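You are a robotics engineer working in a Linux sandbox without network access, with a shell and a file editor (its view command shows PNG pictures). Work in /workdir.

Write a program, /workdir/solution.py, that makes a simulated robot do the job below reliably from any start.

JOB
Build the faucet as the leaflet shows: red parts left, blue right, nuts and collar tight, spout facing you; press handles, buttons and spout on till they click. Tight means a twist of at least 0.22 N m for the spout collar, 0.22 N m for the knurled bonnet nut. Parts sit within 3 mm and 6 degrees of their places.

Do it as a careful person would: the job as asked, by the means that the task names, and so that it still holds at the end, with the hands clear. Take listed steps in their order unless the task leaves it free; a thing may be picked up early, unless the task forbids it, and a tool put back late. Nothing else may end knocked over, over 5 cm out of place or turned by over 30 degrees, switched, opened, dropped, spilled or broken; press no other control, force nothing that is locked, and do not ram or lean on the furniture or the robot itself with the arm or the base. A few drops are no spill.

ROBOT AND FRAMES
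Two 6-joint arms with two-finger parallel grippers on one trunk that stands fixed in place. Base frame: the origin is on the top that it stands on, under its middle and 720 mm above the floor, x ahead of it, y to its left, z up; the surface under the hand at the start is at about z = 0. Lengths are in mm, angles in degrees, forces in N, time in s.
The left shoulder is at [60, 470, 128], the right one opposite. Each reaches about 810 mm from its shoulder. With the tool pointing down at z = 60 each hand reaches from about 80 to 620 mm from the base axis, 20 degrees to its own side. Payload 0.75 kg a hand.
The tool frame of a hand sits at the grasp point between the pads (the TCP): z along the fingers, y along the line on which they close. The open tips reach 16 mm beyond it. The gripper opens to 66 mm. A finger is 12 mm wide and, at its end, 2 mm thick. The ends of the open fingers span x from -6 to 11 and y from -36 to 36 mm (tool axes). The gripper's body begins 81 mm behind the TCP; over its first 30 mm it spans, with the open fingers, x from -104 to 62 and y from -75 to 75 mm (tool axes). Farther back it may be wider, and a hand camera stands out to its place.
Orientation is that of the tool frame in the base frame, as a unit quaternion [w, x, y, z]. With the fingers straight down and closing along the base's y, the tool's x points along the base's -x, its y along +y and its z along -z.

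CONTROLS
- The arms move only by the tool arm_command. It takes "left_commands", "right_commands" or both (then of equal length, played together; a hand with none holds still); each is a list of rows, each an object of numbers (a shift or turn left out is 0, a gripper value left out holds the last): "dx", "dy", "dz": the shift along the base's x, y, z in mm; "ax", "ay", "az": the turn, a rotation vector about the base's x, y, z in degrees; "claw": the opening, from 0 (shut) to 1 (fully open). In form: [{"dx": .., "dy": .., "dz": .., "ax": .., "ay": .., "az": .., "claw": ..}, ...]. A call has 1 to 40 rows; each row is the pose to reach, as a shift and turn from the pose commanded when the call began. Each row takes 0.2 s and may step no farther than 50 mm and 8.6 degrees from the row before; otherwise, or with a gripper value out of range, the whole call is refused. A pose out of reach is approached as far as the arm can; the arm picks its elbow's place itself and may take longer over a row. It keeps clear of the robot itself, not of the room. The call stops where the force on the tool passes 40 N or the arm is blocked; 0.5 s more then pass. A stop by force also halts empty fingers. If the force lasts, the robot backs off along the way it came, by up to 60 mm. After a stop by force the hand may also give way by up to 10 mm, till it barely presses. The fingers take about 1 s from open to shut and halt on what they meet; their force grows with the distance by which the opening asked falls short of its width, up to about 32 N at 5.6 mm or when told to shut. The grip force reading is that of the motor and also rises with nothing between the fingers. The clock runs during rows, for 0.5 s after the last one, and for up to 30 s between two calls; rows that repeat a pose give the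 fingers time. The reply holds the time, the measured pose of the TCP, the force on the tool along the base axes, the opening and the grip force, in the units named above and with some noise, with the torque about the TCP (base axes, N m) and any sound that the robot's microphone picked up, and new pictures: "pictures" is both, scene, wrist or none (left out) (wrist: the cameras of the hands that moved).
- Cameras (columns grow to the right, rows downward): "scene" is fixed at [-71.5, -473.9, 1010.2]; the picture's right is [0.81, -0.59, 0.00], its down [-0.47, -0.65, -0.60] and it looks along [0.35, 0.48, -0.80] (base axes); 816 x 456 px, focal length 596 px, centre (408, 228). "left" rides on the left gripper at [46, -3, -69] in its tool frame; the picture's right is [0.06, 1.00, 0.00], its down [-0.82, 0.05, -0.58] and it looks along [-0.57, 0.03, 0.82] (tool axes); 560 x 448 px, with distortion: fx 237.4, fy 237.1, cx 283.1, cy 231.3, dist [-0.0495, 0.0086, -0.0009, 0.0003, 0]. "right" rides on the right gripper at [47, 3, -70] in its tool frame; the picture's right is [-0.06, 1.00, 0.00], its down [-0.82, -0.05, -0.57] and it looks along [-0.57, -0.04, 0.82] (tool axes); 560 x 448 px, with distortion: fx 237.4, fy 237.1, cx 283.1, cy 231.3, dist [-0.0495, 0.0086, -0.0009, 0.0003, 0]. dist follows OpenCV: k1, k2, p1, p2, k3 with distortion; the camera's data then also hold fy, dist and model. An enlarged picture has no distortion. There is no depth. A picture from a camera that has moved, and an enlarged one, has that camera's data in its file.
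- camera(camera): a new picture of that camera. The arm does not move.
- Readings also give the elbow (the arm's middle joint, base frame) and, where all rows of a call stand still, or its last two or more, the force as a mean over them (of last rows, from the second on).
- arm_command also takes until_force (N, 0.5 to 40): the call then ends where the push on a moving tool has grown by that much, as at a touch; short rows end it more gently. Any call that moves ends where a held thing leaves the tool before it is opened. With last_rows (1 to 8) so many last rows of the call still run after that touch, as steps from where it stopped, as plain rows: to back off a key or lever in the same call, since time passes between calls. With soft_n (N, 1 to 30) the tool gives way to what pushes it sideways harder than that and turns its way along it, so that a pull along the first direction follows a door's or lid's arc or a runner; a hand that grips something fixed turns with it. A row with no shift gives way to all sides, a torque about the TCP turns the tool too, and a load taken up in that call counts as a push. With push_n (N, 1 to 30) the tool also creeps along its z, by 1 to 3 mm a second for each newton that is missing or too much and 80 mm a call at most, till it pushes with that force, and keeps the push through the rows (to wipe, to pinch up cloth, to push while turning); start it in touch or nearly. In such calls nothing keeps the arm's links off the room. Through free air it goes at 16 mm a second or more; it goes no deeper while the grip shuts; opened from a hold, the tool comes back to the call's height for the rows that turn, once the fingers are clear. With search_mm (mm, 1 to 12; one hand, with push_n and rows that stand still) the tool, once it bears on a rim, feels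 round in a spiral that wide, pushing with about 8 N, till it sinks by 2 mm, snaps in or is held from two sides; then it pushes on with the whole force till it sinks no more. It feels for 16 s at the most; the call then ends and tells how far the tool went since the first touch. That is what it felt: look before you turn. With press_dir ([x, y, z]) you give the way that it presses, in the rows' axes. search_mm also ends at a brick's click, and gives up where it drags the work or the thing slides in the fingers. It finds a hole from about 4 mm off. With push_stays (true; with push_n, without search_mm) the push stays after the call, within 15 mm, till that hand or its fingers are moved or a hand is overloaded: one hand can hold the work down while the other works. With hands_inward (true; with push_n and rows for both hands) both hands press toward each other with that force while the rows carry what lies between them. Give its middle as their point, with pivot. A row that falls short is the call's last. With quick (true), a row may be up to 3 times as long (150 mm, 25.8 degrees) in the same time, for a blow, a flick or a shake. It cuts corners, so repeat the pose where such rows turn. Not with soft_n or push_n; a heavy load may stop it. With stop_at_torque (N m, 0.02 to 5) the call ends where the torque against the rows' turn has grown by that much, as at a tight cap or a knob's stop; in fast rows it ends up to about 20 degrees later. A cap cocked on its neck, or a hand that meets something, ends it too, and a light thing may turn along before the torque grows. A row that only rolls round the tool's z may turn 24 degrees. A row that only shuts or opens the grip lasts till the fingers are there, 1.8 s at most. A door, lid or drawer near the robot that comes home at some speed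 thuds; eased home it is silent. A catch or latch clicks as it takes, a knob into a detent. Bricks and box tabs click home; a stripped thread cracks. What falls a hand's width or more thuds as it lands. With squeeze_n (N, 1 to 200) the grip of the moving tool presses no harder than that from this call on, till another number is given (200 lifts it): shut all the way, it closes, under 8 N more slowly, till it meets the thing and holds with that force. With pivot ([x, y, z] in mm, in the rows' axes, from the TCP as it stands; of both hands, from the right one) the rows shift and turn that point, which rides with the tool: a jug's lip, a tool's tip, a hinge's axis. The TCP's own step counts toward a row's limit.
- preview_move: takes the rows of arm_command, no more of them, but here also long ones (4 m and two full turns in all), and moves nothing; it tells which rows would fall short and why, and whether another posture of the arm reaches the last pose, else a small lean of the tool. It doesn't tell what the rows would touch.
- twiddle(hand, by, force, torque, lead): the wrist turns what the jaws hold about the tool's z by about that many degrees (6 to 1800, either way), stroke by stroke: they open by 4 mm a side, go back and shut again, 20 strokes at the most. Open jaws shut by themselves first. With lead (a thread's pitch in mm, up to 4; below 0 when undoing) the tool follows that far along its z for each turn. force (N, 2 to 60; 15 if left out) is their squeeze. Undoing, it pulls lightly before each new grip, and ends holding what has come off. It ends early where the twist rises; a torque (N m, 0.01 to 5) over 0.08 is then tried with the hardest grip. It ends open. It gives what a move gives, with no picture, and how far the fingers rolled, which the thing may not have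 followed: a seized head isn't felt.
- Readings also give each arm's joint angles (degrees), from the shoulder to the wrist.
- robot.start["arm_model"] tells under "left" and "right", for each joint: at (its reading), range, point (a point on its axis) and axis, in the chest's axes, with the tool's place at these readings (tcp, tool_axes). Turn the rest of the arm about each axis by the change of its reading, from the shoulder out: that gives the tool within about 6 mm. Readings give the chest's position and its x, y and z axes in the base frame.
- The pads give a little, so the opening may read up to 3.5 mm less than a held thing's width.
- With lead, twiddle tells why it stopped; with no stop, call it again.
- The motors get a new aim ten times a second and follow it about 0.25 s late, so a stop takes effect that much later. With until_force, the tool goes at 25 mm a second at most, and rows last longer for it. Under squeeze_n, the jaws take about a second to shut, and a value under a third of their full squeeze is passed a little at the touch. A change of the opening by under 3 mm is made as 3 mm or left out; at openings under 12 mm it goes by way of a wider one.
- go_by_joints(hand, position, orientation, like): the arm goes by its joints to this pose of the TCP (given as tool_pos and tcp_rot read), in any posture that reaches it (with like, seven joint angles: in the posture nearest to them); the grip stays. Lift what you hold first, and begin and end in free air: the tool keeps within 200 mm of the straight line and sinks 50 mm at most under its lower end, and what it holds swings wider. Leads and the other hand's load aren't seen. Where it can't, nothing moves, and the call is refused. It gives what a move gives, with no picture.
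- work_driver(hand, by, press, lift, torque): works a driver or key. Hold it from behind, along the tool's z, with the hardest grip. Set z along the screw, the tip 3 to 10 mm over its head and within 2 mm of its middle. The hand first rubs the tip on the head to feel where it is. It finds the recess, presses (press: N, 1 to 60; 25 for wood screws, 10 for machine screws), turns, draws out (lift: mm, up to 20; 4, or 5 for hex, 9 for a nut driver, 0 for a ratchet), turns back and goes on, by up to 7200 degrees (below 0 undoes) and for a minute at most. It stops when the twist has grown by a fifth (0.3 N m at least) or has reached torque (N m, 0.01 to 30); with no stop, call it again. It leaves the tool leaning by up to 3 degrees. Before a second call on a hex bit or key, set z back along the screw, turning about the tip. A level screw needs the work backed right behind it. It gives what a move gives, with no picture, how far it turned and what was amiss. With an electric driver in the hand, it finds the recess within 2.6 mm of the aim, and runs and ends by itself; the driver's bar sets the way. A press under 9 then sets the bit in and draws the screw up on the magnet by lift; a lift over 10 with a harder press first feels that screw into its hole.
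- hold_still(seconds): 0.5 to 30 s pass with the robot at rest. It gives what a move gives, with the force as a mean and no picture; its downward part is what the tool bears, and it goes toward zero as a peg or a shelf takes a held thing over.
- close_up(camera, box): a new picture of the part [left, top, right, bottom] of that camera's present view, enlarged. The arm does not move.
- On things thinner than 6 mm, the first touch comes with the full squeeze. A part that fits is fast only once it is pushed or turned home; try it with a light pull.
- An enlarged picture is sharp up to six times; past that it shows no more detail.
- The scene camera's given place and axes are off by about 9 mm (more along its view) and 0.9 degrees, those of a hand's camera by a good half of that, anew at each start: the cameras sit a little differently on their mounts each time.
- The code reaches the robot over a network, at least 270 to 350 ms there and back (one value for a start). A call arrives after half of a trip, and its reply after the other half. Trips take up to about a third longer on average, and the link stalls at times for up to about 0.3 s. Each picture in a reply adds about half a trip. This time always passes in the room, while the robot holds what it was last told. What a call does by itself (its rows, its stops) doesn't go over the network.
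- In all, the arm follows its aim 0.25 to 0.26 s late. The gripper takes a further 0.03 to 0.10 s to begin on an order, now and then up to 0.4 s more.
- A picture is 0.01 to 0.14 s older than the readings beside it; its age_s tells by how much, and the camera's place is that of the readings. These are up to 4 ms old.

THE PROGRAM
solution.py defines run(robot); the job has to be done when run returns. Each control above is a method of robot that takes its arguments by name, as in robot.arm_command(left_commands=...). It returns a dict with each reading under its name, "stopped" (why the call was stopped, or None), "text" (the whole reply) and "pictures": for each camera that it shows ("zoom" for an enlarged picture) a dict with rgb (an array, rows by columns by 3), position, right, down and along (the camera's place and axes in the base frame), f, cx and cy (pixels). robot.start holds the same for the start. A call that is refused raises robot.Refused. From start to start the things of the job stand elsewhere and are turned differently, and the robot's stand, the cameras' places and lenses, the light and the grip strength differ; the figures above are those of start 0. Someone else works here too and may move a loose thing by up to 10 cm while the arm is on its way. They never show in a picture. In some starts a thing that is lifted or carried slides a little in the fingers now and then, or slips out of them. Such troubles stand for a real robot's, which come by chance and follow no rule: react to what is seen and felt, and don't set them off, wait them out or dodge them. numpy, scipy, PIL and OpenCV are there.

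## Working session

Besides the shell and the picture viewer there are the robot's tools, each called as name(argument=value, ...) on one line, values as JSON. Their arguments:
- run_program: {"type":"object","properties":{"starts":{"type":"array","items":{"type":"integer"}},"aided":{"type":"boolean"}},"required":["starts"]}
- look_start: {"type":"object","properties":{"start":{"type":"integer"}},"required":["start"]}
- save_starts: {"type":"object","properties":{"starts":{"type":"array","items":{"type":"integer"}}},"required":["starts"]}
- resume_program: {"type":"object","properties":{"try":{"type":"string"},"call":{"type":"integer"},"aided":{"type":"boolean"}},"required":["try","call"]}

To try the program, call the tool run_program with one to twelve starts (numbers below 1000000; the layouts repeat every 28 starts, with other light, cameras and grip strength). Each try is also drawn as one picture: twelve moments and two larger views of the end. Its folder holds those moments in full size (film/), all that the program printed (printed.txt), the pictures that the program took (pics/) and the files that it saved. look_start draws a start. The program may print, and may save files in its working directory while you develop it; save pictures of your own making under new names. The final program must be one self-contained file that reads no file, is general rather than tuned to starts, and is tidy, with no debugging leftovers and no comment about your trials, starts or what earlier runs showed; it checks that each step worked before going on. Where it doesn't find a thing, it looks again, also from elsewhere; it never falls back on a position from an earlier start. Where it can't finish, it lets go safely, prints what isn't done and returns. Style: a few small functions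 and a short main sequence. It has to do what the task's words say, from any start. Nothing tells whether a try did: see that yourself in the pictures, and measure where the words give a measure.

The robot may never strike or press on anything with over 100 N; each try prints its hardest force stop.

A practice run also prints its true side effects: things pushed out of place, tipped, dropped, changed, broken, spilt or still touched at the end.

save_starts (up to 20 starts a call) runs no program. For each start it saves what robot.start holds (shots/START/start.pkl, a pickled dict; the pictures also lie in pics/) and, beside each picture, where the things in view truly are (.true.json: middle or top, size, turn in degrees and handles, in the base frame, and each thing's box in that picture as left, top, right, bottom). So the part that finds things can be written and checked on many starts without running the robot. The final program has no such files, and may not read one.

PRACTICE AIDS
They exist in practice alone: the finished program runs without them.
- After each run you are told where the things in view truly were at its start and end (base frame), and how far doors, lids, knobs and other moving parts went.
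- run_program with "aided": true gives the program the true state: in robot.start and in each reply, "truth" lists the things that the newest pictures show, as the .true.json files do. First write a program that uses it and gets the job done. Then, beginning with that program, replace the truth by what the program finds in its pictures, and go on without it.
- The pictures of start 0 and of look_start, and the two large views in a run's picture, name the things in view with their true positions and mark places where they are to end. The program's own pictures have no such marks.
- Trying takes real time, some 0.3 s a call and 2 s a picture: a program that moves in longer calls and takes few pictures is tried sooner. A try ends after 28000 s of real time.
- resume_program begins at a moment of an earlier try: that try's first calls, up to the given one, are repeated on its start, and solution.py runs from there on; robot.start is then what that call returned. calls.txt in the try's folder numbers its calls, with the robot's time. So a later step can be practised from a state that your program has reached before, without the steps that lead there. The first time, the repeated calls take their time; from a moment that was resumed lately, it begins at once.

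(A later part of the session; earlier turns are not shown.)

run_program(starts=[112,113,115,117,119,122,127,129,130,133], aided=true)

```text
start 112: the program ran to its end; ended at 2175 s after 934 calls; force stops 10, the hardest at 57 N; side effects: none; picture: runs/042_start112/film.png
truly, at the start (base frame, mm): faucet deck plate middle [337.0, 312.0, 6.0], turned 7.0 degrees; red valve cartridge middle [285.0, -239.0, 45.0], turned -23.0 degrees; handle dome middle [17.0, 174.0, 16.0], turned -166.0 degrees; blue valve cartridge middle [179.0, 49.0, 33.0], turned -166.0 degrees; handle dome middle [42.0, 336.0, 16.0], turned 7.0 degrees; spout collar middle [446.0, 408.0, 14.0], turned -158.0 degrees; knurled bonnet nut middle [410.0, 571.0, 10.0], turned 143.0 degrees; cross handle middle [514.0, -337.0, 17.0], turned -85.0 degrees; knurled bonnet nut middle [295.0, 464.0, 10.0], turned -134.0 degrees; cross handle middle [170.0, -38.0, 17.0], turned 60.0 degrees; blue index button middle [451.0, -247.0, 9.0], turned -62.0 degrees; gooseneck spout middle [318.0, -328.0, 120.0], turned -31.0 degrees; faucet parts block middle [275.0, -236.0, 20.0], turned -121.0 degrees
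truly, at the end (base frame, mm): faucet deck plate middle [285.0, 60.0, 56.0], turned -90.0 degrees; handle dome middle [285.0, -40.0, 78.0], turned 131.0 degrees; blue valve cartridge middle [285.0, -39.0, 85.0], turned -125.0 degrees; handle dome middle [285.0, 160.0, 78.0], turned -133.0 degrees; cross handle middle [430.0, -392.0, 17.0], turned -17.0 degrees; red index button middle [215.0, -369.0, 9.0], turned -102.0 degrees; cross handle middle [285.0, 160.0, 113.0], turned 90.0 degrees; blue index button middle [451.0, -247.0, 9.0], turned -62.0 degrees; gooseneck spout middle [311.0, -339.0, 120.0], turned -23.0 degrees; faucet parts block middle [257.0, -252.0, 20.0], turned -115.0 degrees
Trying again: dropped on purpose.
Trying again: dropped on purpose.
Trying again: the red cartridge is not between the fingers.
Trying again: dropped on purpose.
Trying again: dropped on purpose.
Trying again: dropped on purpose.
Trying again: dropped on purpose.
Trying again: dropped on purpose.
Trying again: dropped on purpose.
Trying again: the right arm was stopped: stopped in row 3 (right hand): the force on the tool passed its limit at 46 N (the readings are from after the stop); the commanded pose is now the measured one.
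Trying again: the right arm was stopped: stopped in row 3 (right hand): the force on the tool passed its limit at 48 N (the readings are from after the stop); the commanded pose is now the measured one.
Trying again: the handle is not between the fingers.
Trying again: the right arm was stopped: stopped in row 2 (right hand): the force on the tool passed its limit at 46 N (the readings are from after the stop); the commanded pose is now the measured one.
Trying again: the right arm was stopped: stopped in row 2 (right hand): the force on the tool passed its limit at 47 N (the readings are from after the stop); the commanded pose is now the measured one.
Trying again: the right arm was stopped: stopped in row 2 (right hand): the force on the tool passed its limit at 57 N (the readings are from after the stop); the commanded pose is now the measured one.
Trying again: the right arm was stopped: stopped in row 2 (right hand): the force on the tool passed its limit at 47 N (the readings are from after the stop); the commanded pose is now the measured one.
Trying again: the right arm was stopped: stopped in row 2 (right hand): the force on the tool passed its limit at 55 N (the readings are from after the stop); the commanded pose is now the measured one.
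Trying again: the right arm was stopped: stopped in row 2 (right hand): the force on the tool passed its limit at 52 N (the readings are from after the stop); the commanded pose is now the measured one.
Trying again: the right arm was stopped: stopped in row 2 (right hand): the force on the tool passed its limit at 54 N (the readings are from after the stop); the commanded pose is now the measured one.
GIVING UP the right arm was stopped: stopped in row 2 (right hand): the force on the tool passed its limit at 53 N (the readings are from after the stop); the commanded pose is now the measured one

start 113: the program ran to its end; ended at 1353 s after 528 calls; force stops 0; side effects: none; picture: runs/042_start113/film.png
truly, at the start (base frame, mm): faucet deck plate middle [339.0, 391.0, 6.0], turned -3.0 degrees; red valve cartridge middle [171.0, -252.0, 33.0], turned 165.0 degrees; handle dome middle [126.0, 229.0, 16.0], turned 147.0 degrees; handle dome middle [157.0, 64.0, 16.0], turned -114.0 degrees; spout collar middle [429.0, 24.0, 14.0], turned 80.0 degrees; knurled bonnet nut middle [336.0, 144.0, 10.0], turned 53.0 degrees; cross handle middle [488.0, -489.0, 17.0], turned 158.0 degrees; red index button middle [411.0, -276.0, 9.0], turned 107.0 degrees; knurled bonnet nut middle [414.0, 200.0, 10.0], turned 175.0 degrees; cross handle middle [267.0, -626.0, 17.0], turned -31.0 degrees; blue index button middle [166.0, -591.0, 9.0], turned 63.0 degrees; gooseneck spout middle [391.0, -453.0, 120.0], turned -4.0 degrees; leaflet middle [583.0, -7.0, 133.0], turned -87.0 degrees; faucet parts block middle [310.0, -392.0, 20.0], turned -94.0 degrees
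truly, at the end (base frame, mm): faucet deck plate middle [285.0, -141.0, 56.0], turned -90.0 degrees; red valve cartridge middle [286.0, -40.0, 85.0], turned -134.0 degrees; handle dome middle [126.0, 229.0, 16.0], turned 147.0 degrees; blue valve cartridge middle [131.0, -372.0, 10.0], turned 41.0 degrees; handle dome middle [157.0, 64.0, 16.0], turned -114.0 degrees; spout collar middle [285.0, -140.0, 76.0], turned 81.0 degrees; knurled bonnet nut middle [336.0, 144.0, 10.0], turned 53.0 degrees; cross handle middle [488.0, -489.0, 17.0], turned 158.0 degrees; red index button middle [411.0, -276.0, 9.0], turned 107.0 degrees; knurled bonnet nut middle [414.0, 200.0, 10.0], turned 175.0 degrees; cross handle middle [267.0, -626.0, 17.0], turned -31.0 degrees; blue index button middle [166.0, -591.0, 9.0], turned 63.0 degrees; gooseneck spout middle [391.0, -453.0, 120.0], turned -4.0 degrees; faucet parts block middle [310.0, -392.0, 20.0], turned -94.0 degrees
Trying again: dropped on purpose.
Trying again: dropped on purpose.
Trying again: dropped on purpose.
Trying again: the hand does not get to the blue cartridge.
Trying again: the hand does not get to the blue cartridge.
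Trying again: the hand does not get to the blue cartridge.
Trying again: the hand does not get to the blue cartridge.
Trying again: the hand does not get to the blue cartridge.
Trying again: the hand does not get to the blue cartridge.
Trying again: the hand does not get to the blue cartridge.
Trying again: the hand does not get to the blue cartridge.
Trying again: the hand does not get to the blue cartridge.
Trying again: the hand does not get to the blue cartridge.
GIVING UP the hand does not get to the blue cartridge

start 115: the program ran to its end; ended at 1419 s after 583 calls; force stops 0; side effects: none; picture: runs/042_start115/film.png
truly, at the start (base frame, mm): faucet deck plate middle [391.0, -118.0, 6.0], turned -97.0 degrees; red valve cartridge middle [381.0, -338.0, 33.0], turned 72.0 degrees; handle dome middle [78.0, -196.0, 16.0], turned -19.0 degrees; blue valve cartridge middle [191.0, -542.0, 33.0], turned -113.0 degrees; handle dome middle [147.0, 59.0, 16.0], turned 0.0 degrees; spout collar middle [364.0, 185.0, 14.0], turned -157.0 degrees; knurled bonnet nut middle [238.0, 176.0, 10.0], turned 115.0 degrees; cross handle middle [207.0, -671.0, 17.0], turned -6.0 degrees; red index button middle [435.0, -219.0, 9.0], turned 14.0 degrees; knurled bonnet nut middle [486.0, 266.0, 10.0], turned 111.0 degrees; cross handle middle [301.0, -674.0, 17.0], turned 138.0 degrees; blue index button middle [170.0, -271.0, 9.0], turned 55.0 degrees; gooseneck spout middle [434.0, -592.0, 120.0], turned 2.0 degrees; faucet parts block middle [348.0, -539.0, 20.0], turned -88.0 degrees; leaflet middle [578.0, -189.0, 133.0], turned -91.0 degrees
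truly, at the end (base frame, mm): faucet deck plate middle [284.0, -239.0, 56.0], turned -90.0 degrees; red valve cartridge middle [284.0, -140.0, 85.0], turned 131.0 degrees; handle dome middle [78.0, -196.0, 16.0], turned -19.0 degrees; blue valve cartridge middle [143.0, -565.0, 10.0], turned -63.0 degrees; handle dome middle [147.0, 59.0, 16.0], turned 0.0 degrees; spout collar middle [285.0, -240.0, 76.0], turned 176.0 degrees; knurled bonnet nut middle [238.0, 176.0, 10.0], turned 115.0 degrees; cross handle middle [207.0, -671.0, 17.0], turned -6.0 degrees; red index button middle [435.0, -219.0, 9.0], turned 14.0 degrees; knurled bonnet nut middle [486.0, 266.0, 10.0], turned 111.0 degrees; cross handle middle [301.0, -674.0, 17.0], turned 138.0 degrees; blue index button middle [170.0, -271.0, 9.0], turned 55.0 degrees; gooseneck spout middle [434.0, -592.0, 120.0], turned 2.0 degrees; faucet parts block middle [348.0, -539.0, 20.0], turned -88.0 degrees; leaflet middle [578.0, -189.0, 133.0], turned -91.0 degrees
Trying again: dropped on purpose.
Trying again: dropped on purpose.
Trying again: the hand does not get to the blue cartridge.
Trying again: the hand does not get to the blue cartridge.
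Trying again: the hand does not get to the blue cartridge.
Trying again: the hand does not get to the blue cartridge.
Trying again: the hand does not get to the blue cartridge.
Trying again: the hand does not get to the blue cartridge.
Trying again: the hand does not get to the blue cartridge.
Trying again: the hand does not get to the blue cartridge.
Trying again: the hand does not get to the blue cartridge.
Trying again: the hand does not get to the blue cartridge.
GIVING UP the hand does not get to the blue cartridge

start 117: the program ran to its end; ended at 2900 s after 1205 calls; force stops 0; side effects: none; picture: runs/042_start117/film.png
truly, at the start (base frame, mm): faucet deck plate middle [63.0, 209.0, 6.0], turned -112.0 degrees; red valve cartridge middle [218.0, -248.0, 33.0], turned 156.0 degrees; handle dome middle [358.0, 474.0, 16.0], turned 99.0 degrees; blue valve cartridge middle [426.0, -229.0, 33.0], turned 45.0 degrees; handle dome middle [392.0, 173.0, 16.0], turned -46.0 degrees; spout collar middle [453.0, 463.0, 14.0], turned 18.0 degrees; knurled bonnet nut middle [225.0, 470.0, 10.0], turned 80.0 degrees; cross handle middle [77.0, -91.0, 17.0], turned -119.0 degrees; red index button middle [305.0, -367.0, 9.0], turned -119.0 degrees; knurled bonnet nut middle [303.0, 605.0, 10.0], turned -104.0 degrees; cross handle middle [391.0, -18.0, 17.0], turned 11.0 degrees; blue index button middle [350.0, 52.0, 9.0], turned -114.0 degrees; gooseneck spout middle [348.0, -235.0, 120.0], turned 2.0 degrees; faucet parts block middle [262.0, -181.0, 20.0], turned -88.0 degrees; leaflet middle [567.0, 133.0, 133.0], turned -90.0 degrees
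truly, at the end (base frame, mm): faucet deck plate middle [234.0, 111.0, 56.0], turned -90.0 degrees; red valve cartridge middle [235.0, 210.0, 85.0], turned 117.0 degrees; handle dome middle [235.0, 211.0, 78.0], turned 15.0 degrees; blue valve cartridge middle [235.0, 10.0, 85.0], turned -99.0 degrees; handle dome middle [235.0, 11.0, 78.0], turned 72.0 degrees; spout collar middle [235.0, 110.0, 76.0], turned 61.0 degrees; cross handle middle [77.0, -91.0, 17.0], turned -119.0 degrees; red index button middle [305.0, -367.0, 9.0], turned -119.0 degrees; cross handle middle [417.0, -36.0, 19.0], turned 32.0 degrees; blue index button middle [350.0, 52.0, 9.0], turned -114.0 degrees; gooseneck spout middle [348.0, -235.0, 120.0], turned 2.0 degrees; faucet parts block middle [262.0, -181.0, 20.0], turned -88.0 degrees
Trying again: dropped on purpose.
Trying again: dropped on purpose.
Trying again: dropped on purpose.
Trying again: dropped on purpose.
Trying again: dropped on purpose.
Trying again: dropped on purpose.
Trying again: the handle is not between the fingers.
Trying again: the handle is not between the fingers.
Trying again: the handle is not between the fingers.
Trying again: the handle is not between the fingers.
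Trying again: the handle is not between the fingers.
Trying again: the handle is not between the fingers.
Trying again: the handle is not between the fingers.
Trying again: the handle is not between the fingers.
Trying again: the handle is not between the fingers.
Trying again: the handle is not between the fingers.
GIVING UP the handle is not between the fingers

start 119: the program ran to its end; ended at 1526 s after 628 calls; force stops 0; side effects: none; picture: runs/042_start119/film.png
truly, at the start (base frame, mm): faucet deck plate middle [257.0, 357.0, 6.0], turned 11.0 degrees; red valve cartridge middle [283.0, -397.0, 33.0], turned 177.0 degrees; handle dome middle [422.0, 129.0, 16.0], turned 6.0 degrees; blue valve cartridge middle [229.0, -396.0, 33.0], turned 152.0 degrees; handle dome middle [216.0, 572.0, 16.0], turned -22.0 degrees; spout collar middle [484.0, 322.0, 14.0], turned 85.0 degrees; knurled bonnet nut middle [238.0, 498.0, 10.0], turned -48.0 degrees; cross handle middle [93.0, -260.0, 17.0], turned 36.0 degrees; red index button middle [456.0, -182.0, 9.0], turned 162.0 degrees; knurled bonnet nut middle [510.0, 384.0, 10.0], turned -83.0 degrees; cross handle middle [434.0, -58.0, 17.0], turned -64.0 degrees; blue index button middle [163.0, -360.0, 9.0], turned -95.0 degrees; gooseneck spout middle [405.0, -266.0, 120.0], turned 0.0 degrees; faucet parts block middle [320.0, -210.0, 20.0], turned -90.0 degrees; leaflet middle [624.0, 102.0, 133.0], turned -90.0 degrees
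truly, at the end (base frame, mm): faucet deck plate middle [285.0, 60.0, 56.0], turned -90.0 degrees; handle dome middle [284.0, 160.0, 78.0], turned -23.0 degrees; blue valve cartridge middle [285.0, -41.0, 85.0], turned -100.0 degrees; handle dome middle [343.0, 736.0, 16.0], turned -3.0 degrees; spout collar middle [285.0, 60.0, 76.0], turned -56.0 degrees; knurled bonnet nut middle [285.0, 160.0, 73.0], turned -154.0 degrees; cross handle middle [93.0, -260.0, 17.0], turned 36.0 degrees; red index button middle [456.0, -182.0, 9.0], turned 162.0 degrees; knurled bonnet nut middle [285.0, -40.0, 73.0], turned 166.0 degrees; cross handle middle [434.0, -58.0, 17.0], turned -64.0 degrees; blue index button middle [163.0, -360.0, 9.0], turned -95.0 degrees; gooseneck spout middle [405.0, -266.0, 120.0], turned 0.0 degrees; faucet parts block middle [320.0, -210.0, 20.0], turned -90.0 degrees
Trying again: dropped on purpose.
Trying again: the dome is not where it was seen.
Trying again: dropped on purpose.
Trying again: the dome is not what it seemed.
Trying again: there is no way to move the dome.
Trying again: there is no way to move the dome.
Trying again: there is no way to move the dome.
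Trying again: there is no way to move the dome.
Trying again: there is no way to move the dome.
Trying again: there is no way to move the dome.
Trying again: there is no way to move the dome.
Trying again: there is no way to move the dome.
Trying again: there is no way to move the dome.
Trying again: there is no way to move the dome.
GIVING UP there is no way to move the dome

start 122: the program ran to its end; ended at 3091 s after 1404 calls; force stops 4, the hardest at 41 N; side effects: none; picture: runs/042_start122/film.png
truly, at the start (base frame, mm): faucet deck plate middle [230.0, 282.0, 6.0], turned -178.0 degrees; red valve cartridge middle [399.0, -124.0, 33.0], turned -8.0 degrees; handle dome middle [405.0, 77.0, 16.0], turned -119.0 degrees; blue valve cartridge middle [466.0, -370.0, 33.0], turned 2.0 degrees; handle dome middle [389.0, -39.0, 16.0], turned -29.0 degrees; spout collar middle [429.0, 271.0, 14.0], turned 40.0 degrees; knurled bonnet nut middle [190.0, 430.0, 10.0], turned 77.0 degrees; cross handle middle [258.0, -420.0, 17.0], turned 22.0 degrees; red index button middle [289.0, -225.0, 9.0], turned 84.0 degrees; knurled bonnet nut middle [375.0, 358.0, 10.0], turned 99.0 degrees; cross handle middle [336.0, -519.0, 17.0], turned 49.0 degrees; blue index button middle [149.0, -343.0, 9.0], turned -100.0 degrees; gooseneck spout middle [407.0, -363.0, 120.0], turned 1.0 degrees; leaflet middle [587.0, -106.0, 133.0], turned -84.0 degrees; faucet parts block middle [321.0, -308.0, 20.0], turned -89.0 degrees
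truly, at the end (base frame, mm): faucet deck plate middle [284.0, -39.0, 56.0], turned -90.0 degrees; red valve cartridge middle [285.0, 60.0, 85.0], turned -2.0 degrees; handle dome middle [285.0, 61.0, 78.0], turned 80.0 degrees; blue valve cartridge middle [285.0, -140.0, 85.0], turned -45.0 degrees; handle dome middle [285.0, -140.0, 78.0], turned 64.0 degrees; spout collar middle [285.0, -40.0, 76.0], turned -13.0 degrees; cross handle middle [285.0, 60.0, 113.0], turned 89.0 degrees; red index button middle [285.0, 60.0, 132.0], turned -73.0 degrees; knurled bonnet nut middle [285.0, -140.0, 73.0], turned 90.0 degrees; cross handle middle [285.0, -140.0, 113.0], turned 90.0 degrees; blue index button middle [285.0, -140.0, 132.0], turned -169.0 degrees; gooseneck spout middle [414.0, -301.0, 34.0], turned 75.0 degrees; faucet parts block middle [314.0, -322.0, 20.0], turned -81.0 degrees; leaflet middle [592.0, -105.0, 133.0], turned -83.0 degrees
Trying again: dropped on purpose.
Trying again: dropped on purpose.
Trying again: dropped on purpose.
Trying again: dropped on purpose.
Trying again: the dome is not where it was seen.
Trying again: dropped on purpose.
Trying again: dropped on purpose.
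Trying again: the red button is not what it seemed.
Trying again: the hand does not get to the red button.
Trying again: the hand does not get to the red button.
Trying again: the hand does not get to the red button.
Trying again: the hand does not get to the red button.
Trying again: dropped on purpose.
Trying again: the blue button did not click.
Trying again: the blue button is not what it seemed.
Trying again: the blue button did not click.

start 127: the program ran to its end; ended at 2394 s after 986 calls; force stops 0; side effects: none; picture: runs/042_start127/film.png
truly, at the start (base frame, mm): faucet deck plate middle [415.0, 38.0, 6.0], turned 99.0 degrees; red valve cartridge middle [143.0, -348.0, 33.0], turned -149.0 degrees; handle dome middle [99.0, 156.0, 16.0], turned 137.0 degrees; blue valve cartridge middle [169.0, -102.0, 33.0], turned 127.0 degrees; handle dome middle [497.0, 397.0, 16.0], turned 119.0 degrees; spout collar middle [454.0, 253.0, 14.0], turned 34.0 degrees; knurled bonnet nut middle [297.0, 423.0, 10.0], turned 137.0 degrees; cross handle middle [366.0, -495.0, 17.0], turned 13.0 degrees; red index button middle [149.0, -150.0, 9.0], turned 112.0 degrees; knurled bonnet nut middle [287.0, 267.0, 10.0], turned 38.0 degrees; cross handle middle [496.0, -304.0, 17.0], turned 65.0 degrees; blue index button middle [403.0, -187.0, 9.0], turned -42.0 degrees; gooseneck spout middle [392.0, -372.0, 120.0], turned -4.0 degrees; faucet parts block middle [311.0, -310.0, 20.0], turned -94.0 degrees; leaflet middle [609.0, 11.0, 133.0], turned -90.0 degrees
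truly, at the end (base frame, mm): faucet deck plate middle [284.0, -39.0, 56.0], turned -90.0 degrees; red valve cartridge middle [285.0, 61.0, 85.0], turned 36.0 degrees; handle dome middle [285.0, -139.0, 78.0], turned -129.0 degrees; blue valve cartridge middle [285.0, -140.0, 85.0], turned 101.0 degrees; handle dome middle [286.0, 60.0, 78.0], turned -152.0 degrees; spout collar middle [285.0, -40.0, 76.0], turned -17.0 degrees; cross handle middle [386.0, -428.0, 19.0], turned 8.0 degrees; red index button middle [149.0, -150.0, 9.0], turned 112.0 degrees; knurled bonnet nut middle [285.0, -140.0, 73.0], turned 67.0 degrees; cross handle middle [285.0, 60.0, 113.0], turned 89.0 degrees; blue index button middle [403.0, -187.0, 9.0], turned -42.0 degrees; gooseneck spout middle [392.0, -372.0, 120.0], turned -4.0 degrees; faucet parts block middle [311.0, -310.0, 20.0], turned -94.0 degrees
Trying again: dropped on purpose.
Trying again: the deck plate is not between the fingers.
Trying again: the collar is not where it was seen.
Trying again: dropped on purpose.
Trying again: dropped on purpose.
Trying again: dropped on purpose.
Trying again: dropped on purpose.
Trying again: the handle is not between the fingers.
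Trying again: the handle is not between the fingers.
Trying again: the handle is not between the fingers.
Trying again: the handle is not between the fingers.
Trying again: the handle is not between the fingers.
Trying again: the handle is not between the fingers.
Trying again: the handle is not between the fingers.
Trying again: the handle is not between the fingers.
Trying again: the handle is not between the fingers.
Trying again: the handle is not between the fingers.
GIVING UP the handle is not between the fingers

start 129: the program ran to its end; ended at 3039 s after 1358 calls; force stops 0; side effects: none; picture: runs/042_start129/film.png
truly, at the start (base frame, mm): faucet deck plate middle [347.0, 60.0, 6.0], turned -1.0 degrees; red valve cartridge middle [144.0, -568.0, 33.0], turned -107.0 degrees; handle dome middle [309.0, 227.0, 16.0], turned 102.0 degrees; blue valve cartridge middle [424.0, -239.0, 33.0], turned -163.0 degrees; handle dome middle [406.0, -152.0, 16.0], turned 129.0 degrees; spout collar middle [431.0, 154.0, 14.0], turned -12.0 degrees; knurled bonnet nut middle [183.0, 201.0, 10.0], turned -170.0 degrees; cross handle middle [210.0, -607.0, 17.0], turned 84.0 degrees; red index button middle [379.0, -625.0, 9.0], turned -40.0 degrees; knurled bonnet nut middle [521.0, 191.0, 10.0], turned -106.0 degrees; cross handle middle [485.0, -426.0, 17.0], turned -134.0 degrees; blue index button middle [342.0, -583.0, 9.0], turned 74.0 degrees; gooseneck spout middle [404.0, -500.0, 120.0], turned 0.0 degrees; leaflet middle [611.0, -120.0, 133.0], turned -90.0 degrees; faucet parts block middle [319.0, -445.0, 20.0], turned -90.0 degrees
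truly, at the end (base frame, mm): faucet deck plate middle [286.0, -189.0, 56.0], turned -90.0 degrees; handle dome middle [285.0, -89.0, 78.0], turned 90.0 degrees; handle dome middle [285.0, -290.0, 78.0], turned -156.0 degrees; spout collar middle [285.0, -190.0, 76.0], turned -59.0 degrees; cross handle middle [285.0, -290.0, 113.0], turned 89.0 degrees; red index button middle [285.0, -90.0, 132.0], turned 113.0 degrees; cross handle middle [285.0, -90.0, 113.0], turned 180.0 degrees; blue index button middle [285.0, -290.0, 132.0], turned 168.0 degrees; gooseneck spout middle [149.0, -572.0, 12.0], turned 93.0 degrees; faucet parts block middle [318.0, -445.0, 20.0], turned -90.0 degrees
Trying again: dropped on purpose.
Trying again: dropped on purpose.
Trying again: the nut is not between the fingers.
Trying again: dropped on purpose.
Trying again: dropped on purpose.
Trying again: the handle is not between the fingers.
Trying again: the handle is not between the fingers.
Trying again: dropped on purpose.
Trying again: dropped on purpose.
Trying again: dropped on purpose.
Trying again: the blue button is not what it seemed.

start 130: the program ran to its end; ended at 1450 s after 554 calls; force stops 22, the hardest at 59 N; side effects: none; picture: runs/042_start130/film.png
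truly, at the start (base frame, mm): faucet deck plate middle [278.0, 60.0, 6.0], turned -134.0 degrees; red valve cartridge middle [331.0, -434.0, 33.0], turned -46.0 degrees; handle dome middle [452.0, -96.0, 16.0], turned 48.0 degrees; blue valve cartridge middle [192.0, -379.0, 33.0], turned 49.0 degrees; handle dome middle [463.0, 188.0, 16.0], turned 114.0 degrees; spout collar middle [473.0, 79.0, 14.0], turned -36.0 degrees; knurled bonnet nut middle [217.0, 275.0, 10.0], turned -168.0 degrees; cross handle middle [172.0, -729.0, 17.0], turned -145.0 degrees; red index button middle [387.0, -304.0, 9.0], turned -35.0 degrees; knurled bonnet nut middle [292.0, 224.0, 10.0], turned 170.0 degrees; cross handle middle [453.0, -393.0, 17.0], turned -118.0 degrees; blue index button middle [147.0, -568.0, 9.0], turned -152.0 degrees; gooseneck spout middle [368.0, -622.0, 120.0], turned -16.0 degrees; leaflet middle [613.0, -249.0, 133.0], turned -88.0 degrees; faucet parts block middle [302.0, -544.0, 20.0], turned -106.0 degrees
truly, at the end (base frame, mm): faucet deck plate middle [284.0, -241.0, 56.0], turned -90.0 degrees; red valve cartridge middle [264.0, -427.0, 10.0], turned 109.0 degrees; handle dome middle [452.0, -96.0, 16.0], turned 48.0 degrees; blue valve cartridge middle [192.0, -379.0, 33.0], turned 49.0 degrees; handle dome middle [463.0, 188.0, 16.0], turned 114.0 degrees; spout collar middle [285.0, -240.0, 76.0], turned 63.0 degrees; knurled bonnet nut middle [217.0, 275.0, 10.0], turned -168.0 degrees; cross handle middle [172.0, -729.0, 17.0], turned -145.0 degrees; red index button middle [387.0, -304.0, 9.0], turned -35.0 degrees; knurled bonnet nut middle [292.0, 224.0, 10.0], turned 170.0 degrees; cross handle middle [453.0, -393.0, 17.0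], turned -118.0 degrees; gooseneck spout middle [368.0, -622.0, 120.0], turned -16.0 degrees; faucet parts block middle [302.0, -544.0, 20.0], turned -106.0 degrees; leaflet middle [613.0, -249.0, 133.0], turned -88.0 degrees
Trying again: dropped on purpose.
Trying again: dropped on purpose.
Trying again: dropped on purpose.
Trying again: the hand does not get to the red cartridge.
Trying again: the hand does not get to the red cartridge.
Trying again: the hand does not get to the red cartridge.
Trying again: the hand does not get to the red cartridge.
Trying again: the hand does not get to the red cartridge.
Trying again: the hand does not get to the red cartridge.
Trying again: the hand does not get to the red cartridge.
Trying again: the hand does not get to the red cartridge.
Trying again: the hand does not get to the red cartridge.
Trying again: the hand does not get to the red cartridge.
GIVING UP the hand does not get to the red cartridge

start 133: the program ran to its end; ended at 2180 s after 1012 calls; force stops 11, the hardest at 49 N; side effects: none; picture: runs/042_start133/film.png
truly, at the start (base frame, mm): faucet deck plate middle [368.0, 204.0, 6.0], turned -17.0 degrees; red valve cartridge middle [135.0, 18.0, 33.0], turned -132.0 degrees; handle dome middle [407.0, -43.0, 16.0], turned -105.0 degrees; blue valve cartridge middle [314.0, -406.0, 33.0], turned -110.0 degrees; handle dome middle [64.0, 132.0, 16.0], turned -97.0 degrees; spout collar middle [508.0, 327.0, 14.0], turned 171.0 degrees; knurled bonnet nut middle [116.0, 348.0, 10.0], turned -92.0 degrees; cross handle middle [397.0, -492.0, 17.0], turned 2.0 degrees; red index button middle [468.0, -29.0, 9.0], turned -87.0 degrees; knurled bonnet nut middle [221.0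, 410.0, 10.0], turned -161.0 degrees; cross handle middle [238.0, -515.0, 17.0], turned 71.0 degrees; blue index button middle [322.0, -229.0, 9.0], turned 130.0 degrees; gooseneck spout middle [405.0, -366.0, 120.0], turned 0.0 degrees; faucet parts block middle [320.0, -310.0, 20.0], turned -90.0 degrees; leaflet middle [626.0, 6.0, 133.0], turned -91.0 degrees
truly, at the end (base frame, mm): faucet deck plate middle [286.0, -41.0, 56.0], turned -90.0 degrees; red valve cartridge middle [285.0, 61.0, 85.0], turned -155.0 degrees; handle dome middle [286.0, -140.0, 78.0], turned -15.0 degrees; blue valve cartridge middle [285.0, -140.0, 85.0], turned 150.0 degrees; handle dome middle [285.0, 60.0, 78.0], turned -112.0 degrees; spout collar middle [285.0, -40.0, 76.0], turned 128.0 degrees; cross handle middle [270.0, 324.0, 17.0], turned -77.0 degrees; red index button middle [468.0, -29.0, 9.0], turned -87.0 degrees; cross handle middle [238.0, -515.0, 17.0], turned 71.0 degrees; blue index button middle [322.0, -229.0, 9.0], turned 130.0 degrees; gooseneck spout middle [406.0, -366.0, 120.0], turned 0.0 degrees; faucet parts block middle [320.0, -310.0, 20.0], turned -90.0 degrees
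Trying again: dropped on purpose.
Trying again: dropped on purpose.
Trying again: the hand does not get to the handle.
Trying again: the hand does not get to the handle.
Trying again: the handle is not between the fingers.
Trying again: the right arm was stopped: stopped in row 3 (right hand): the force on the tool passed its limit at 49 N (the readings are from after the stop); the commanded pose is now the measured one.
Trying again: the hand does not get to the handle.
Trying again: the right arm was stopped: stopped in row 24 (right hand): the force on the tool passed its limit at 46 N (the readings are from after the stop); the commanded pose is now the measured one.
Trying again: the left arm was stopped: stopped in row 3 (left hand): the force on the tool passed its limit at 46 N (the readings are from after the stop); the commanded pose is now the measured one.
Trying again: the left arm was stopped: stopped in row 4 (left hand): the force on the tool passed its limit at 46 N (the readings are from after the stop); the commanded pose is now the measured one.
Trying again: the hand does not get to the handle.
Trying again: the hand does not get to the handle.
GIVING UP the hand does not get to the handle
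```

```bash
cd /workdir; ls; ls dev dev/src; wc -l dev/src/*; cat dev/mk; cat dev/build.py
```

```text
dev
out
pics
runs
shots
solution.py
start0
dev:
__pycache__
ba0.py
ba1.py
body_drop.py
body_full.py
build.py
cal0.py
cal1.py
dims.py
dims2.py
ed.py
ev.py
faucet.py
fing.py
fing2.py
fing3.py
fits.py
h2.py
harness.py
idev.py
idpic.py
idset.py
idshow.py
inhand.py
inhand2.py
kin0.py
kin1.py
kin2.py
layouts.py
lg
lib0.py
lowstat.py
mk
mont.py
off.py
p20.py
plans.py
play.py
prof.py
py
run_find.py
run_head.py
run_mech.py
sheet.py
slack.py
slack2.py
slips.py
src
src_v1
src_v2
src_v3
src_v4
src_v5
src_v6
src_v7
stiff.py
stub.py
t1.py
t2.py
t3.py
tab.py
tune.py

dev/src:
a_geo.py
b_view.py
c_parts.py
d_arm.py
e_world.py
f_calib.py
g_find.py
h_plan.py
i_handle.py
j_build.py
  109 dev/src/a_geo.py
  217 dev/src/b_view.py
  172 dev/src/c_parts.py
  230 dev/src/d_arm.py
  113 dev/src/e_world.py
   71 dev/src/f_calib.py
  180 dev/src/g_find.py
  153 dev/src/h_plan.py
  208 dev/src/i_handle.py
  220 dev/src/j_build.py
 1673 total
#!/bin/bash
cd /workdir; python3 dev/build.py; cat dev/run_head.py dev/run_mech.py dev/run_find.py /tmp/body.py > solution.py; python3 -c "import sys; sys.path.insert(0,'dev'); import solution"
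import glob
def source(): return ''.join(open(f).read() for f in sorted(glob.glob('/workdir/dev/src/*.py')))
if __name__=='__main__': open('/workdir/dev/faucet.py','w').write(source())
```

```bash
cd /workdir; cat dev/src/a_geo.py dev/src/b_view.py
```

```text
"""Builds the two-handle faucet of the leaflet with both arms. Lengths are in mm, angles in degrees.

Each arm calibrates itself on pictures of the base slab. The hand cameras then find the parts, and
every part is measured before it is gripped, again in the fingers, and once more where it was put.
"""
import contextlib
import functools
import itertools
from dataclasses import dataclass

import cv2
import numpy as np
from scipy.ndimage import gaussian_filter1d
from scipy.optimize import least_squares
from scipy.spatial import cKDTree
from scipy.spatial.transform import Rotation


class Trouble(Exception):
    """A step did not work."""


class Lost(Trouble):
    """A thing is not where it was thought to be."""

    def __init__(self, thing, what):
        super().__init__(f'the {thing.kind.name} {what}')
        self.thing = thing


# ---------------------------------------------------------------- poses (4 x 4)

inv, norm = np.linalg.inv, np.linalg.norm


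def pose(place=(0, 0, 0), turn=(0, 0, 0)):
    result = np.eye(4)
    result[:3, :3] = cv2.Rodrigues(np.radians(np.array(turn, float)))[0]
    result[:3, 3] = place
    return result


def about(axis, angle):
    return pose(turn=np.eye(3)['xyz'.index(axis)] * angle)


def raised(frame, height):
    return pose((0, 0, height)) @ frame


def swivelled(frame, angle):
    """A pose turned about the upright through its origin."""
    return moved(frame, np.array([0, 0, 0, 0, 0, angle]))


def carry(frame, points):
    return np.asarray(points, float) @ frame[:3, :3].T + frame[:3, 3]


def difference(goal, start):
    """The shift and the rotation vector, in base axes, that lead from one pose to another."""
    turn = Rotation.from_matrix(goal[:3, :3] @ start[:3, :3].T).as_rotvec(degrees=True)
    return np.r_[goal[:3, 3] - start[:3, 3], turn]


def moved(frame, step):
    result = pose(turn=step[3:]) @ frame
    result[:3, 3] = frame[:3, 3] + step[:3]
    return result


def strides(goal, start, shift, turn):
    """How many steps of at most a shift and a turn lie between two poses."""
    step = difference(goal, start)
    return int(max(norm(step[:3]) / shift, norm(step[3:]) / turn)) + 1


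def heading(vector):
    return np.degrees(np.arctan2(vector[1], vector[0]))


def tilt(frame):
    return np.degrees(np.arccos(np.clip(frame[2, 2], -1, 1)))


def wrap(angle, period=360):
    return (angle + period / 2) % period - period / 2


def grid(*axes):
    return np.stack(np.meshgrid(*axes, indexing='ij'), -1).reshape(-1, len(axes))


def box(low, high, step=8):
    """Points on the faces of a box."""
    points = grid(*(np.linspace(a, b, int((b - a) / step) + 2) for a, b in zip(low, high)))
    return points[((points == low) | (points == high)).any(1)]


def circle(radius, height, count=24):
    angle = np.arange(count) * 2 * np.pi / count
    return np.c_[radius * np.cos(angle), radius * np.sin(angle), np.full(count, height)]


def tube(radius, foot, top):
    """Points on a closed cylinder."""
    levels = [(radius, z) for z in np.linspace(foot, top, int((top - foot) / 8) + 2)]
    levels += [(r, top) for r in np.arange(2, radius, 8)]
    return np.vstack([circle(r, z, int(r * 0.8) + 4) for r, z in levels])


# ---------------------------------------------------------------- pictures and edge models

# A tint weighs red, green and blue so that a clear edge makes a step of about one, higher inside.
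# Polished parts mirror what is round them, so any change of colour counts as their edge.
ANY = np.zeros(3)
LIGHT = np.array([1, 1, 1]) / 120
YELLOW = np.array([1, 1, 0]) / 80
COOL = np.array([-1, 0, 1]) / 20
CHROME = np.array([0, 0, 1]) / 35
RED = np.array([1, -0.8, -0.2]) / 35
BLUE = np.array([-1, 0, 1]) / 45
UP = np.array([0, 0, 1.0])


def edges(points, tangents, tint, facing=UP):
    """Rows of point, tangent (inside on its left), tint and the side from which it can be seen."""
    return np.hstack([np.broadcast_to(a, np.shape(points)) for a in (points, tangents, tint, facing)])


def line(start, end, tint, count, facing=UP):
    start, end = np.array(start, float), np.array(end, float)
    points = start + np.outer(np.arange(count) + 0.5, end - start) / count
    return edges(points, (end - start) / norm(end - start), tint, facing)


def ring(radius, height, tint, x=0, y=0, count=36):
    points = circle(radius, height, count)
    return edges(points + (x, y, 0), np.cross(UP, points) / radius, tint)


def frame_of(x, y, half_x, half_y, tint, step, height=0):
    """The four sides of a level rectangle."""
    corners = np.array([(1, -1), (1, 1), (-1, 1), (-1, -1), (1, -1)]) * (half_x, half_y) + (x, y)
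    return np.vstack([line((*a, height), (*b, height), tint, int(norm(b - a) / step))
                      for a, b in zip(corners, corners[1:])])


def unit(vectors):
    return vectors / (norm(vectors, axis=-1, keepdims=True) + 1e-9)


class Lathe:
    """The edge model of a turned part, from the corners (radius, height) of its section, counterclockwise."""

    def __init__(self, *corners, grooves=(), upto=np.inf):
        self.corners, self.grooves, self.upto = np.array(corners, float), grooves, upto
        self.solid = np.zeros((320, 120), np.uint8)
        cv2.fillPoly(self.solid, [np.round(self.corners * 4).astype(np.int32) + (0, 2)], 1)
        self.solid = cv2.erode(self.solid, np.ones((3, 3)))

    def __call__(self, eye):
        sides = np.roll(self.corners, -1, 0) - self.corners
        normals = unit(sides[:, ::-1] * (1, -1))
        rows = [ring(radius, height, ANY) for radius, height in self.grooves]
        for (radius, height), side, before, after in zip(self.corners, sides, np.roll(normals, 1, 0), normals):
            rim = ring(radius + 1e-3, height, ANY, count=int(14 + 2 * radius))
            sight = np.c_[unit(rim[:, :2]) @ eye[:2] - radius, eye[2] - rim[:, 2]]
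            first, second = sight @ before > 0, sight @ after > 0
            rows.append(rim[(radius > 0) & ((first != second) | first & (before @ after < 0.8))])
            reach = radius - after[1] * (eye[2] - height) / max(after[0], 1e-6)
            for sign in (1, -1) if after[0] > 0 and abs(reach) < 0.9 * norm(eye[:2]) and norm(side) > 2 else ():
                turn = about('z', heading(eye) + sign * np.degrees(np.arccos(reach / norm(eye[:2]))))
                ends = carry(turn, [(radius, 0, height), (radius + side[0], 0, height + side[1])])
                rows.append(line(*ends, ANY, int(norm(side) / 2.5) + 1))
        rows = np.vstack(rows) * (np.arange(12) < 9)
        return rows[~self.hides(rows[:, :3], eye) & (rows[:, 2] < self.upto)]

    def hides(self, points, eye):
        probes = points[:, None] + unit(eye - points)[:, None] * np.arange(1, 70, 1.5)[:, None]
        cells = np.stack([norm(probes[..., :2], axis=2), probes[..., 2]], -1) * 4 + (0, 2)
        return sample(self.solid, cells).any(1)


def pipe(axis, radius, eye):
    """The outline of a bent tube from points along its middle."""
    tangents = unit(np.gradient(axis, axis=0))
    across = unit(np.cross(tangents, eye - axis))
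    return np.vstack([edges(axis + side * across, tangents, ANY, 0) for side in (radius, -radius)])


def placed(model, frame):
    """An edge model moved to a pose."""
    def rows_from(eye):
        rows = model(carry(inv(frame), eye))
        turn = frame[:3, :3].T
        return np.hstack([carry(frame, rows[:, :3]), rows[:, 3:6] @ turn, rows[:, 6:9], rows[:, 9:] @ turn])
    return rows_from


class View:
    """A picture without distortion, with the pose of its camera and what the fingers leave free."""

    def __init__(self, picture, eye):
        self.eye = eye
        self.focus = np.array([picture['f'], picture.get('fy', picture['f'])])
        self.centre = np.array([picture['cx'], picture['cy']]) - 0.5
        rgb = np.ascontiguousarray(picture['rgb'])
        if 'dist' in picture:
            matrix = np.r_[np.c_[np.diag(self.focus), self.centre], [[0, 0, 1]]]
            rgb = cv2.undistort(rgb, matrix, np.array(picture['dist'], float))
        self.rgb = rgb.astype(np.float32)
        self.free = np.ones(rgb.shape[:2], np.uint8)
        self.grain = min(np.sqrt(picture['f'] / 237), 2)

    def project(self, points):
        local = (points - self.eye[:3, 3]) @ self.eye[:3, :3]
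        return local[..., :2] / np.maximum(local[..., 2:], 3) * self.focus + self.centre

    def cast(self, pixels, height):
        rays = np.c_[(pixels - self.centre) / self.focus, np.ones(len(pixels))] @ self.eye[:3, :3].T
        return self.eye[:3, 3] + rays * (height - self.eye[2, 3]) / np.minimum(rays[:, 2:], -0.05)

    def cover(self, points):
        cv2.fillPoly(self.free, [self.project(points).astype(np.int32)], 0)

    def shadow(self, clouds):
        """The pixels that some things take up."""
        mask, points = np.zeros_like(self.free), np.vstack(clouds)
        for pixel, depth in zip(self.project(points).astype(int).tolist(), carry(inv(self.eye), points)[:, 2]):
            if depth > 40:
                cv2.circle(mask, pixel, int(8 * self.focus[0] / depth) + 1, 1, -1)
        return mask > 0

    def trace(self, model, frame):
        """The edges of a model that face the camera, their pixels and their outward normals."""
        rows = model(carry(inv(frame), self.eye[:3, 3]))
        facing = ((carry(inv(frame), self.eye[:3, 3]) - rows[:, :3]) * rows[:, 9:]).sum(1) >= 0
        rows = rows[facing] if facing.any() else rows
        pixels = self.project(carry(frame, rows[:, :3]))
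        along = self.project(carry(frame, rows[:, :3] + 0.1 * rows[:, 3:6])) - pixels
        normals = along[:, ::-1] * (-1, 1) / (norm(along, axis=1, keepdims=True) + 1e-9)
        return rows, pixels, normals


def sample(image, pixels):
    pixels = np.clip(pixels, -9, 9999).astype(np.float32)
    return cv2.remap(image, pixels[..., 0], pixels[..., 1], cv2.INTER_LINEAR)


def contrast(steps, tints):
    """How well some steps of colour suit the tints of their edges."""
    return (steps * tints).sum(-1) + ~tints.any(-1) * norm(steps, axis=-1) / 45


def seek(view, model, frame, spread, rounds=5, count=1500):
    """The pose near frame, within a spread along and about its own axes, with the best contrast."""
    random = np.random.default_rng(0)
    mean, cover = np.zeros(6), np.diag(np.square(spread) + 1e-6)
    for _ in range(rounds):
        rows, pixels, normals = view.trace(model, frame @ pose(mean[:3], mean[3:]))
        steps = random.multivariate_normal(mean, cover, count)
        turns = Rotation.from_rotvec(steps[:, 3:], degrees=True).as_matrix()
        spots = view.project(carry(frame, rows[:, :3] @ turns.transpose(0, 2, 1) + steps[:, None, :3]))
        gap = np.clip(np.median(spots.std(0)) / 5, 1.5, 5 * view.grain)
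        rgb = cv2.GaussianBlur(view.rgb, (0, 0), gap / 2)
        inner, outer = spots - gap * normals, spots + gap * normals
        values = contrast(sample(rgb, inner) - sample(rgb, outer), rows[:, 6:9])
        seen = sample(view.free, inner) * sample(view.free, outer)
        order = np.argsort(-(np.clip(values, -1, 1) * seen).sum(1))
        best = steps[order[:count // 100]]
        mean, cover = best[:3].mean(0), 0.5 * np.cov(best.T) + 0.12 * cover
    return frame @ pose(best[0, :3], best[0, 3:])


def find_edges(view, rows, pixels, normals, reach):
    """How far along its normal each edge lies in the picture, whether it is clear, and in view."""
    offsets = np.arange(-reach - 3, reach + 3.1, 0.5)
    spots = pixels[:, None] + normals[:, None] * offsets[:, None] * view.grain
    values = sum(sample(view.rgb, spots + normals[:, None, ::-1] * (-aside, aside) * view.grain) for aside in (-1, 0, 1))
    slope = contrast(-gaussian_filter1d(values / 3, 2, axis=1, order=1), rows[:, None, 6:9])
    free = sample(view.free, spots).astype(np.float32)
    free = cv2.erode(free, np.ones((1, 9), np.uint8))
    peak = 6 + np.argmax((slope * free * (1 - 0.5 * (offsets / reach) ** 2))[:, 6:-6], 1)
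    left, top, right = (slope[np.arange(len(peak)), peak + i] for i in (-1, 0, 1))
    fraction = np.clip((left - right) / np.minimum(left - 2 * top + right, -1e-9) / 2, -1, 1)
    seen = free[:, len(offsets) // 2] > 0
    return offsets[peak] + fraction / 2, seen & (top > 0.04) & (top >= np.maximum(left, right)), seen


class Fit:
    """A model's pose fitted to the edges in a view, starting within a spread of a guess."""

    def __init__(self, view, model, guess, spread, reaches=(10, 6, 4, 3, 2)):
        prior, step = np.diag(1 / np.square(spread)), np.zeros(6)
        self.pose, self.share, self.count, self.weight = guess, 0, 0, prior
        for reach in reaches:
            rows, pixels, normals = view.trace(model, self.pose)
            offsets, clear, seen = find_edges(view, rows, pixels, normals, reach)
            if clear.sum() < 8:
                self.share = self.count = 0
                return
            nudged = [self.pose @ pose(d[:3], d[3:]) for d in np.eye(6) * 0.01]
            slopes = np.array([((view.project(carry(f, rows[:, :3])) - pixels) * normals).sum(1)
                               for f in nudged]).T * 100 / view.grain
            change = np.zeros(6)
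            for scale in np.array([1, 0.5, 0.3, 0.25, 0.25]) * reach:
                trust = clear / (1 + ((offsets - slopes @ change) / scale) ** 2) / 1.5
                self.weight = slopes.T * trust @ slopes
                change = np.linalg.solve(self.weight + prior, slopes.T * trust @ offsets - prior @ step)
            step += change
            self.pose = self.pose @ pose(change[:3], change[3:])
        self.count = (clear & (abs(offsets - slopes @ change) < 1)).sum()
        self.share = self.count / max(seen.sum(), len(rows) / 3)

    @property
    def score(self):
        return self.count * self.share


def locate(view, model, guess, spread, rounds=5):
    """The best of some fits within a spread of a guess."""
    found = seek(view, model, guess, spread, rounds)
    starts = (guess, (3, 2, 2)), (found, (4, 3, 2)), (found, (10, 6, 4, 3, 2))
    return max((Fit(view, model, start, np.add(spread, 0.01), reaches) for start, reaches in starts),
               key=lambda fit: fit.score)
```

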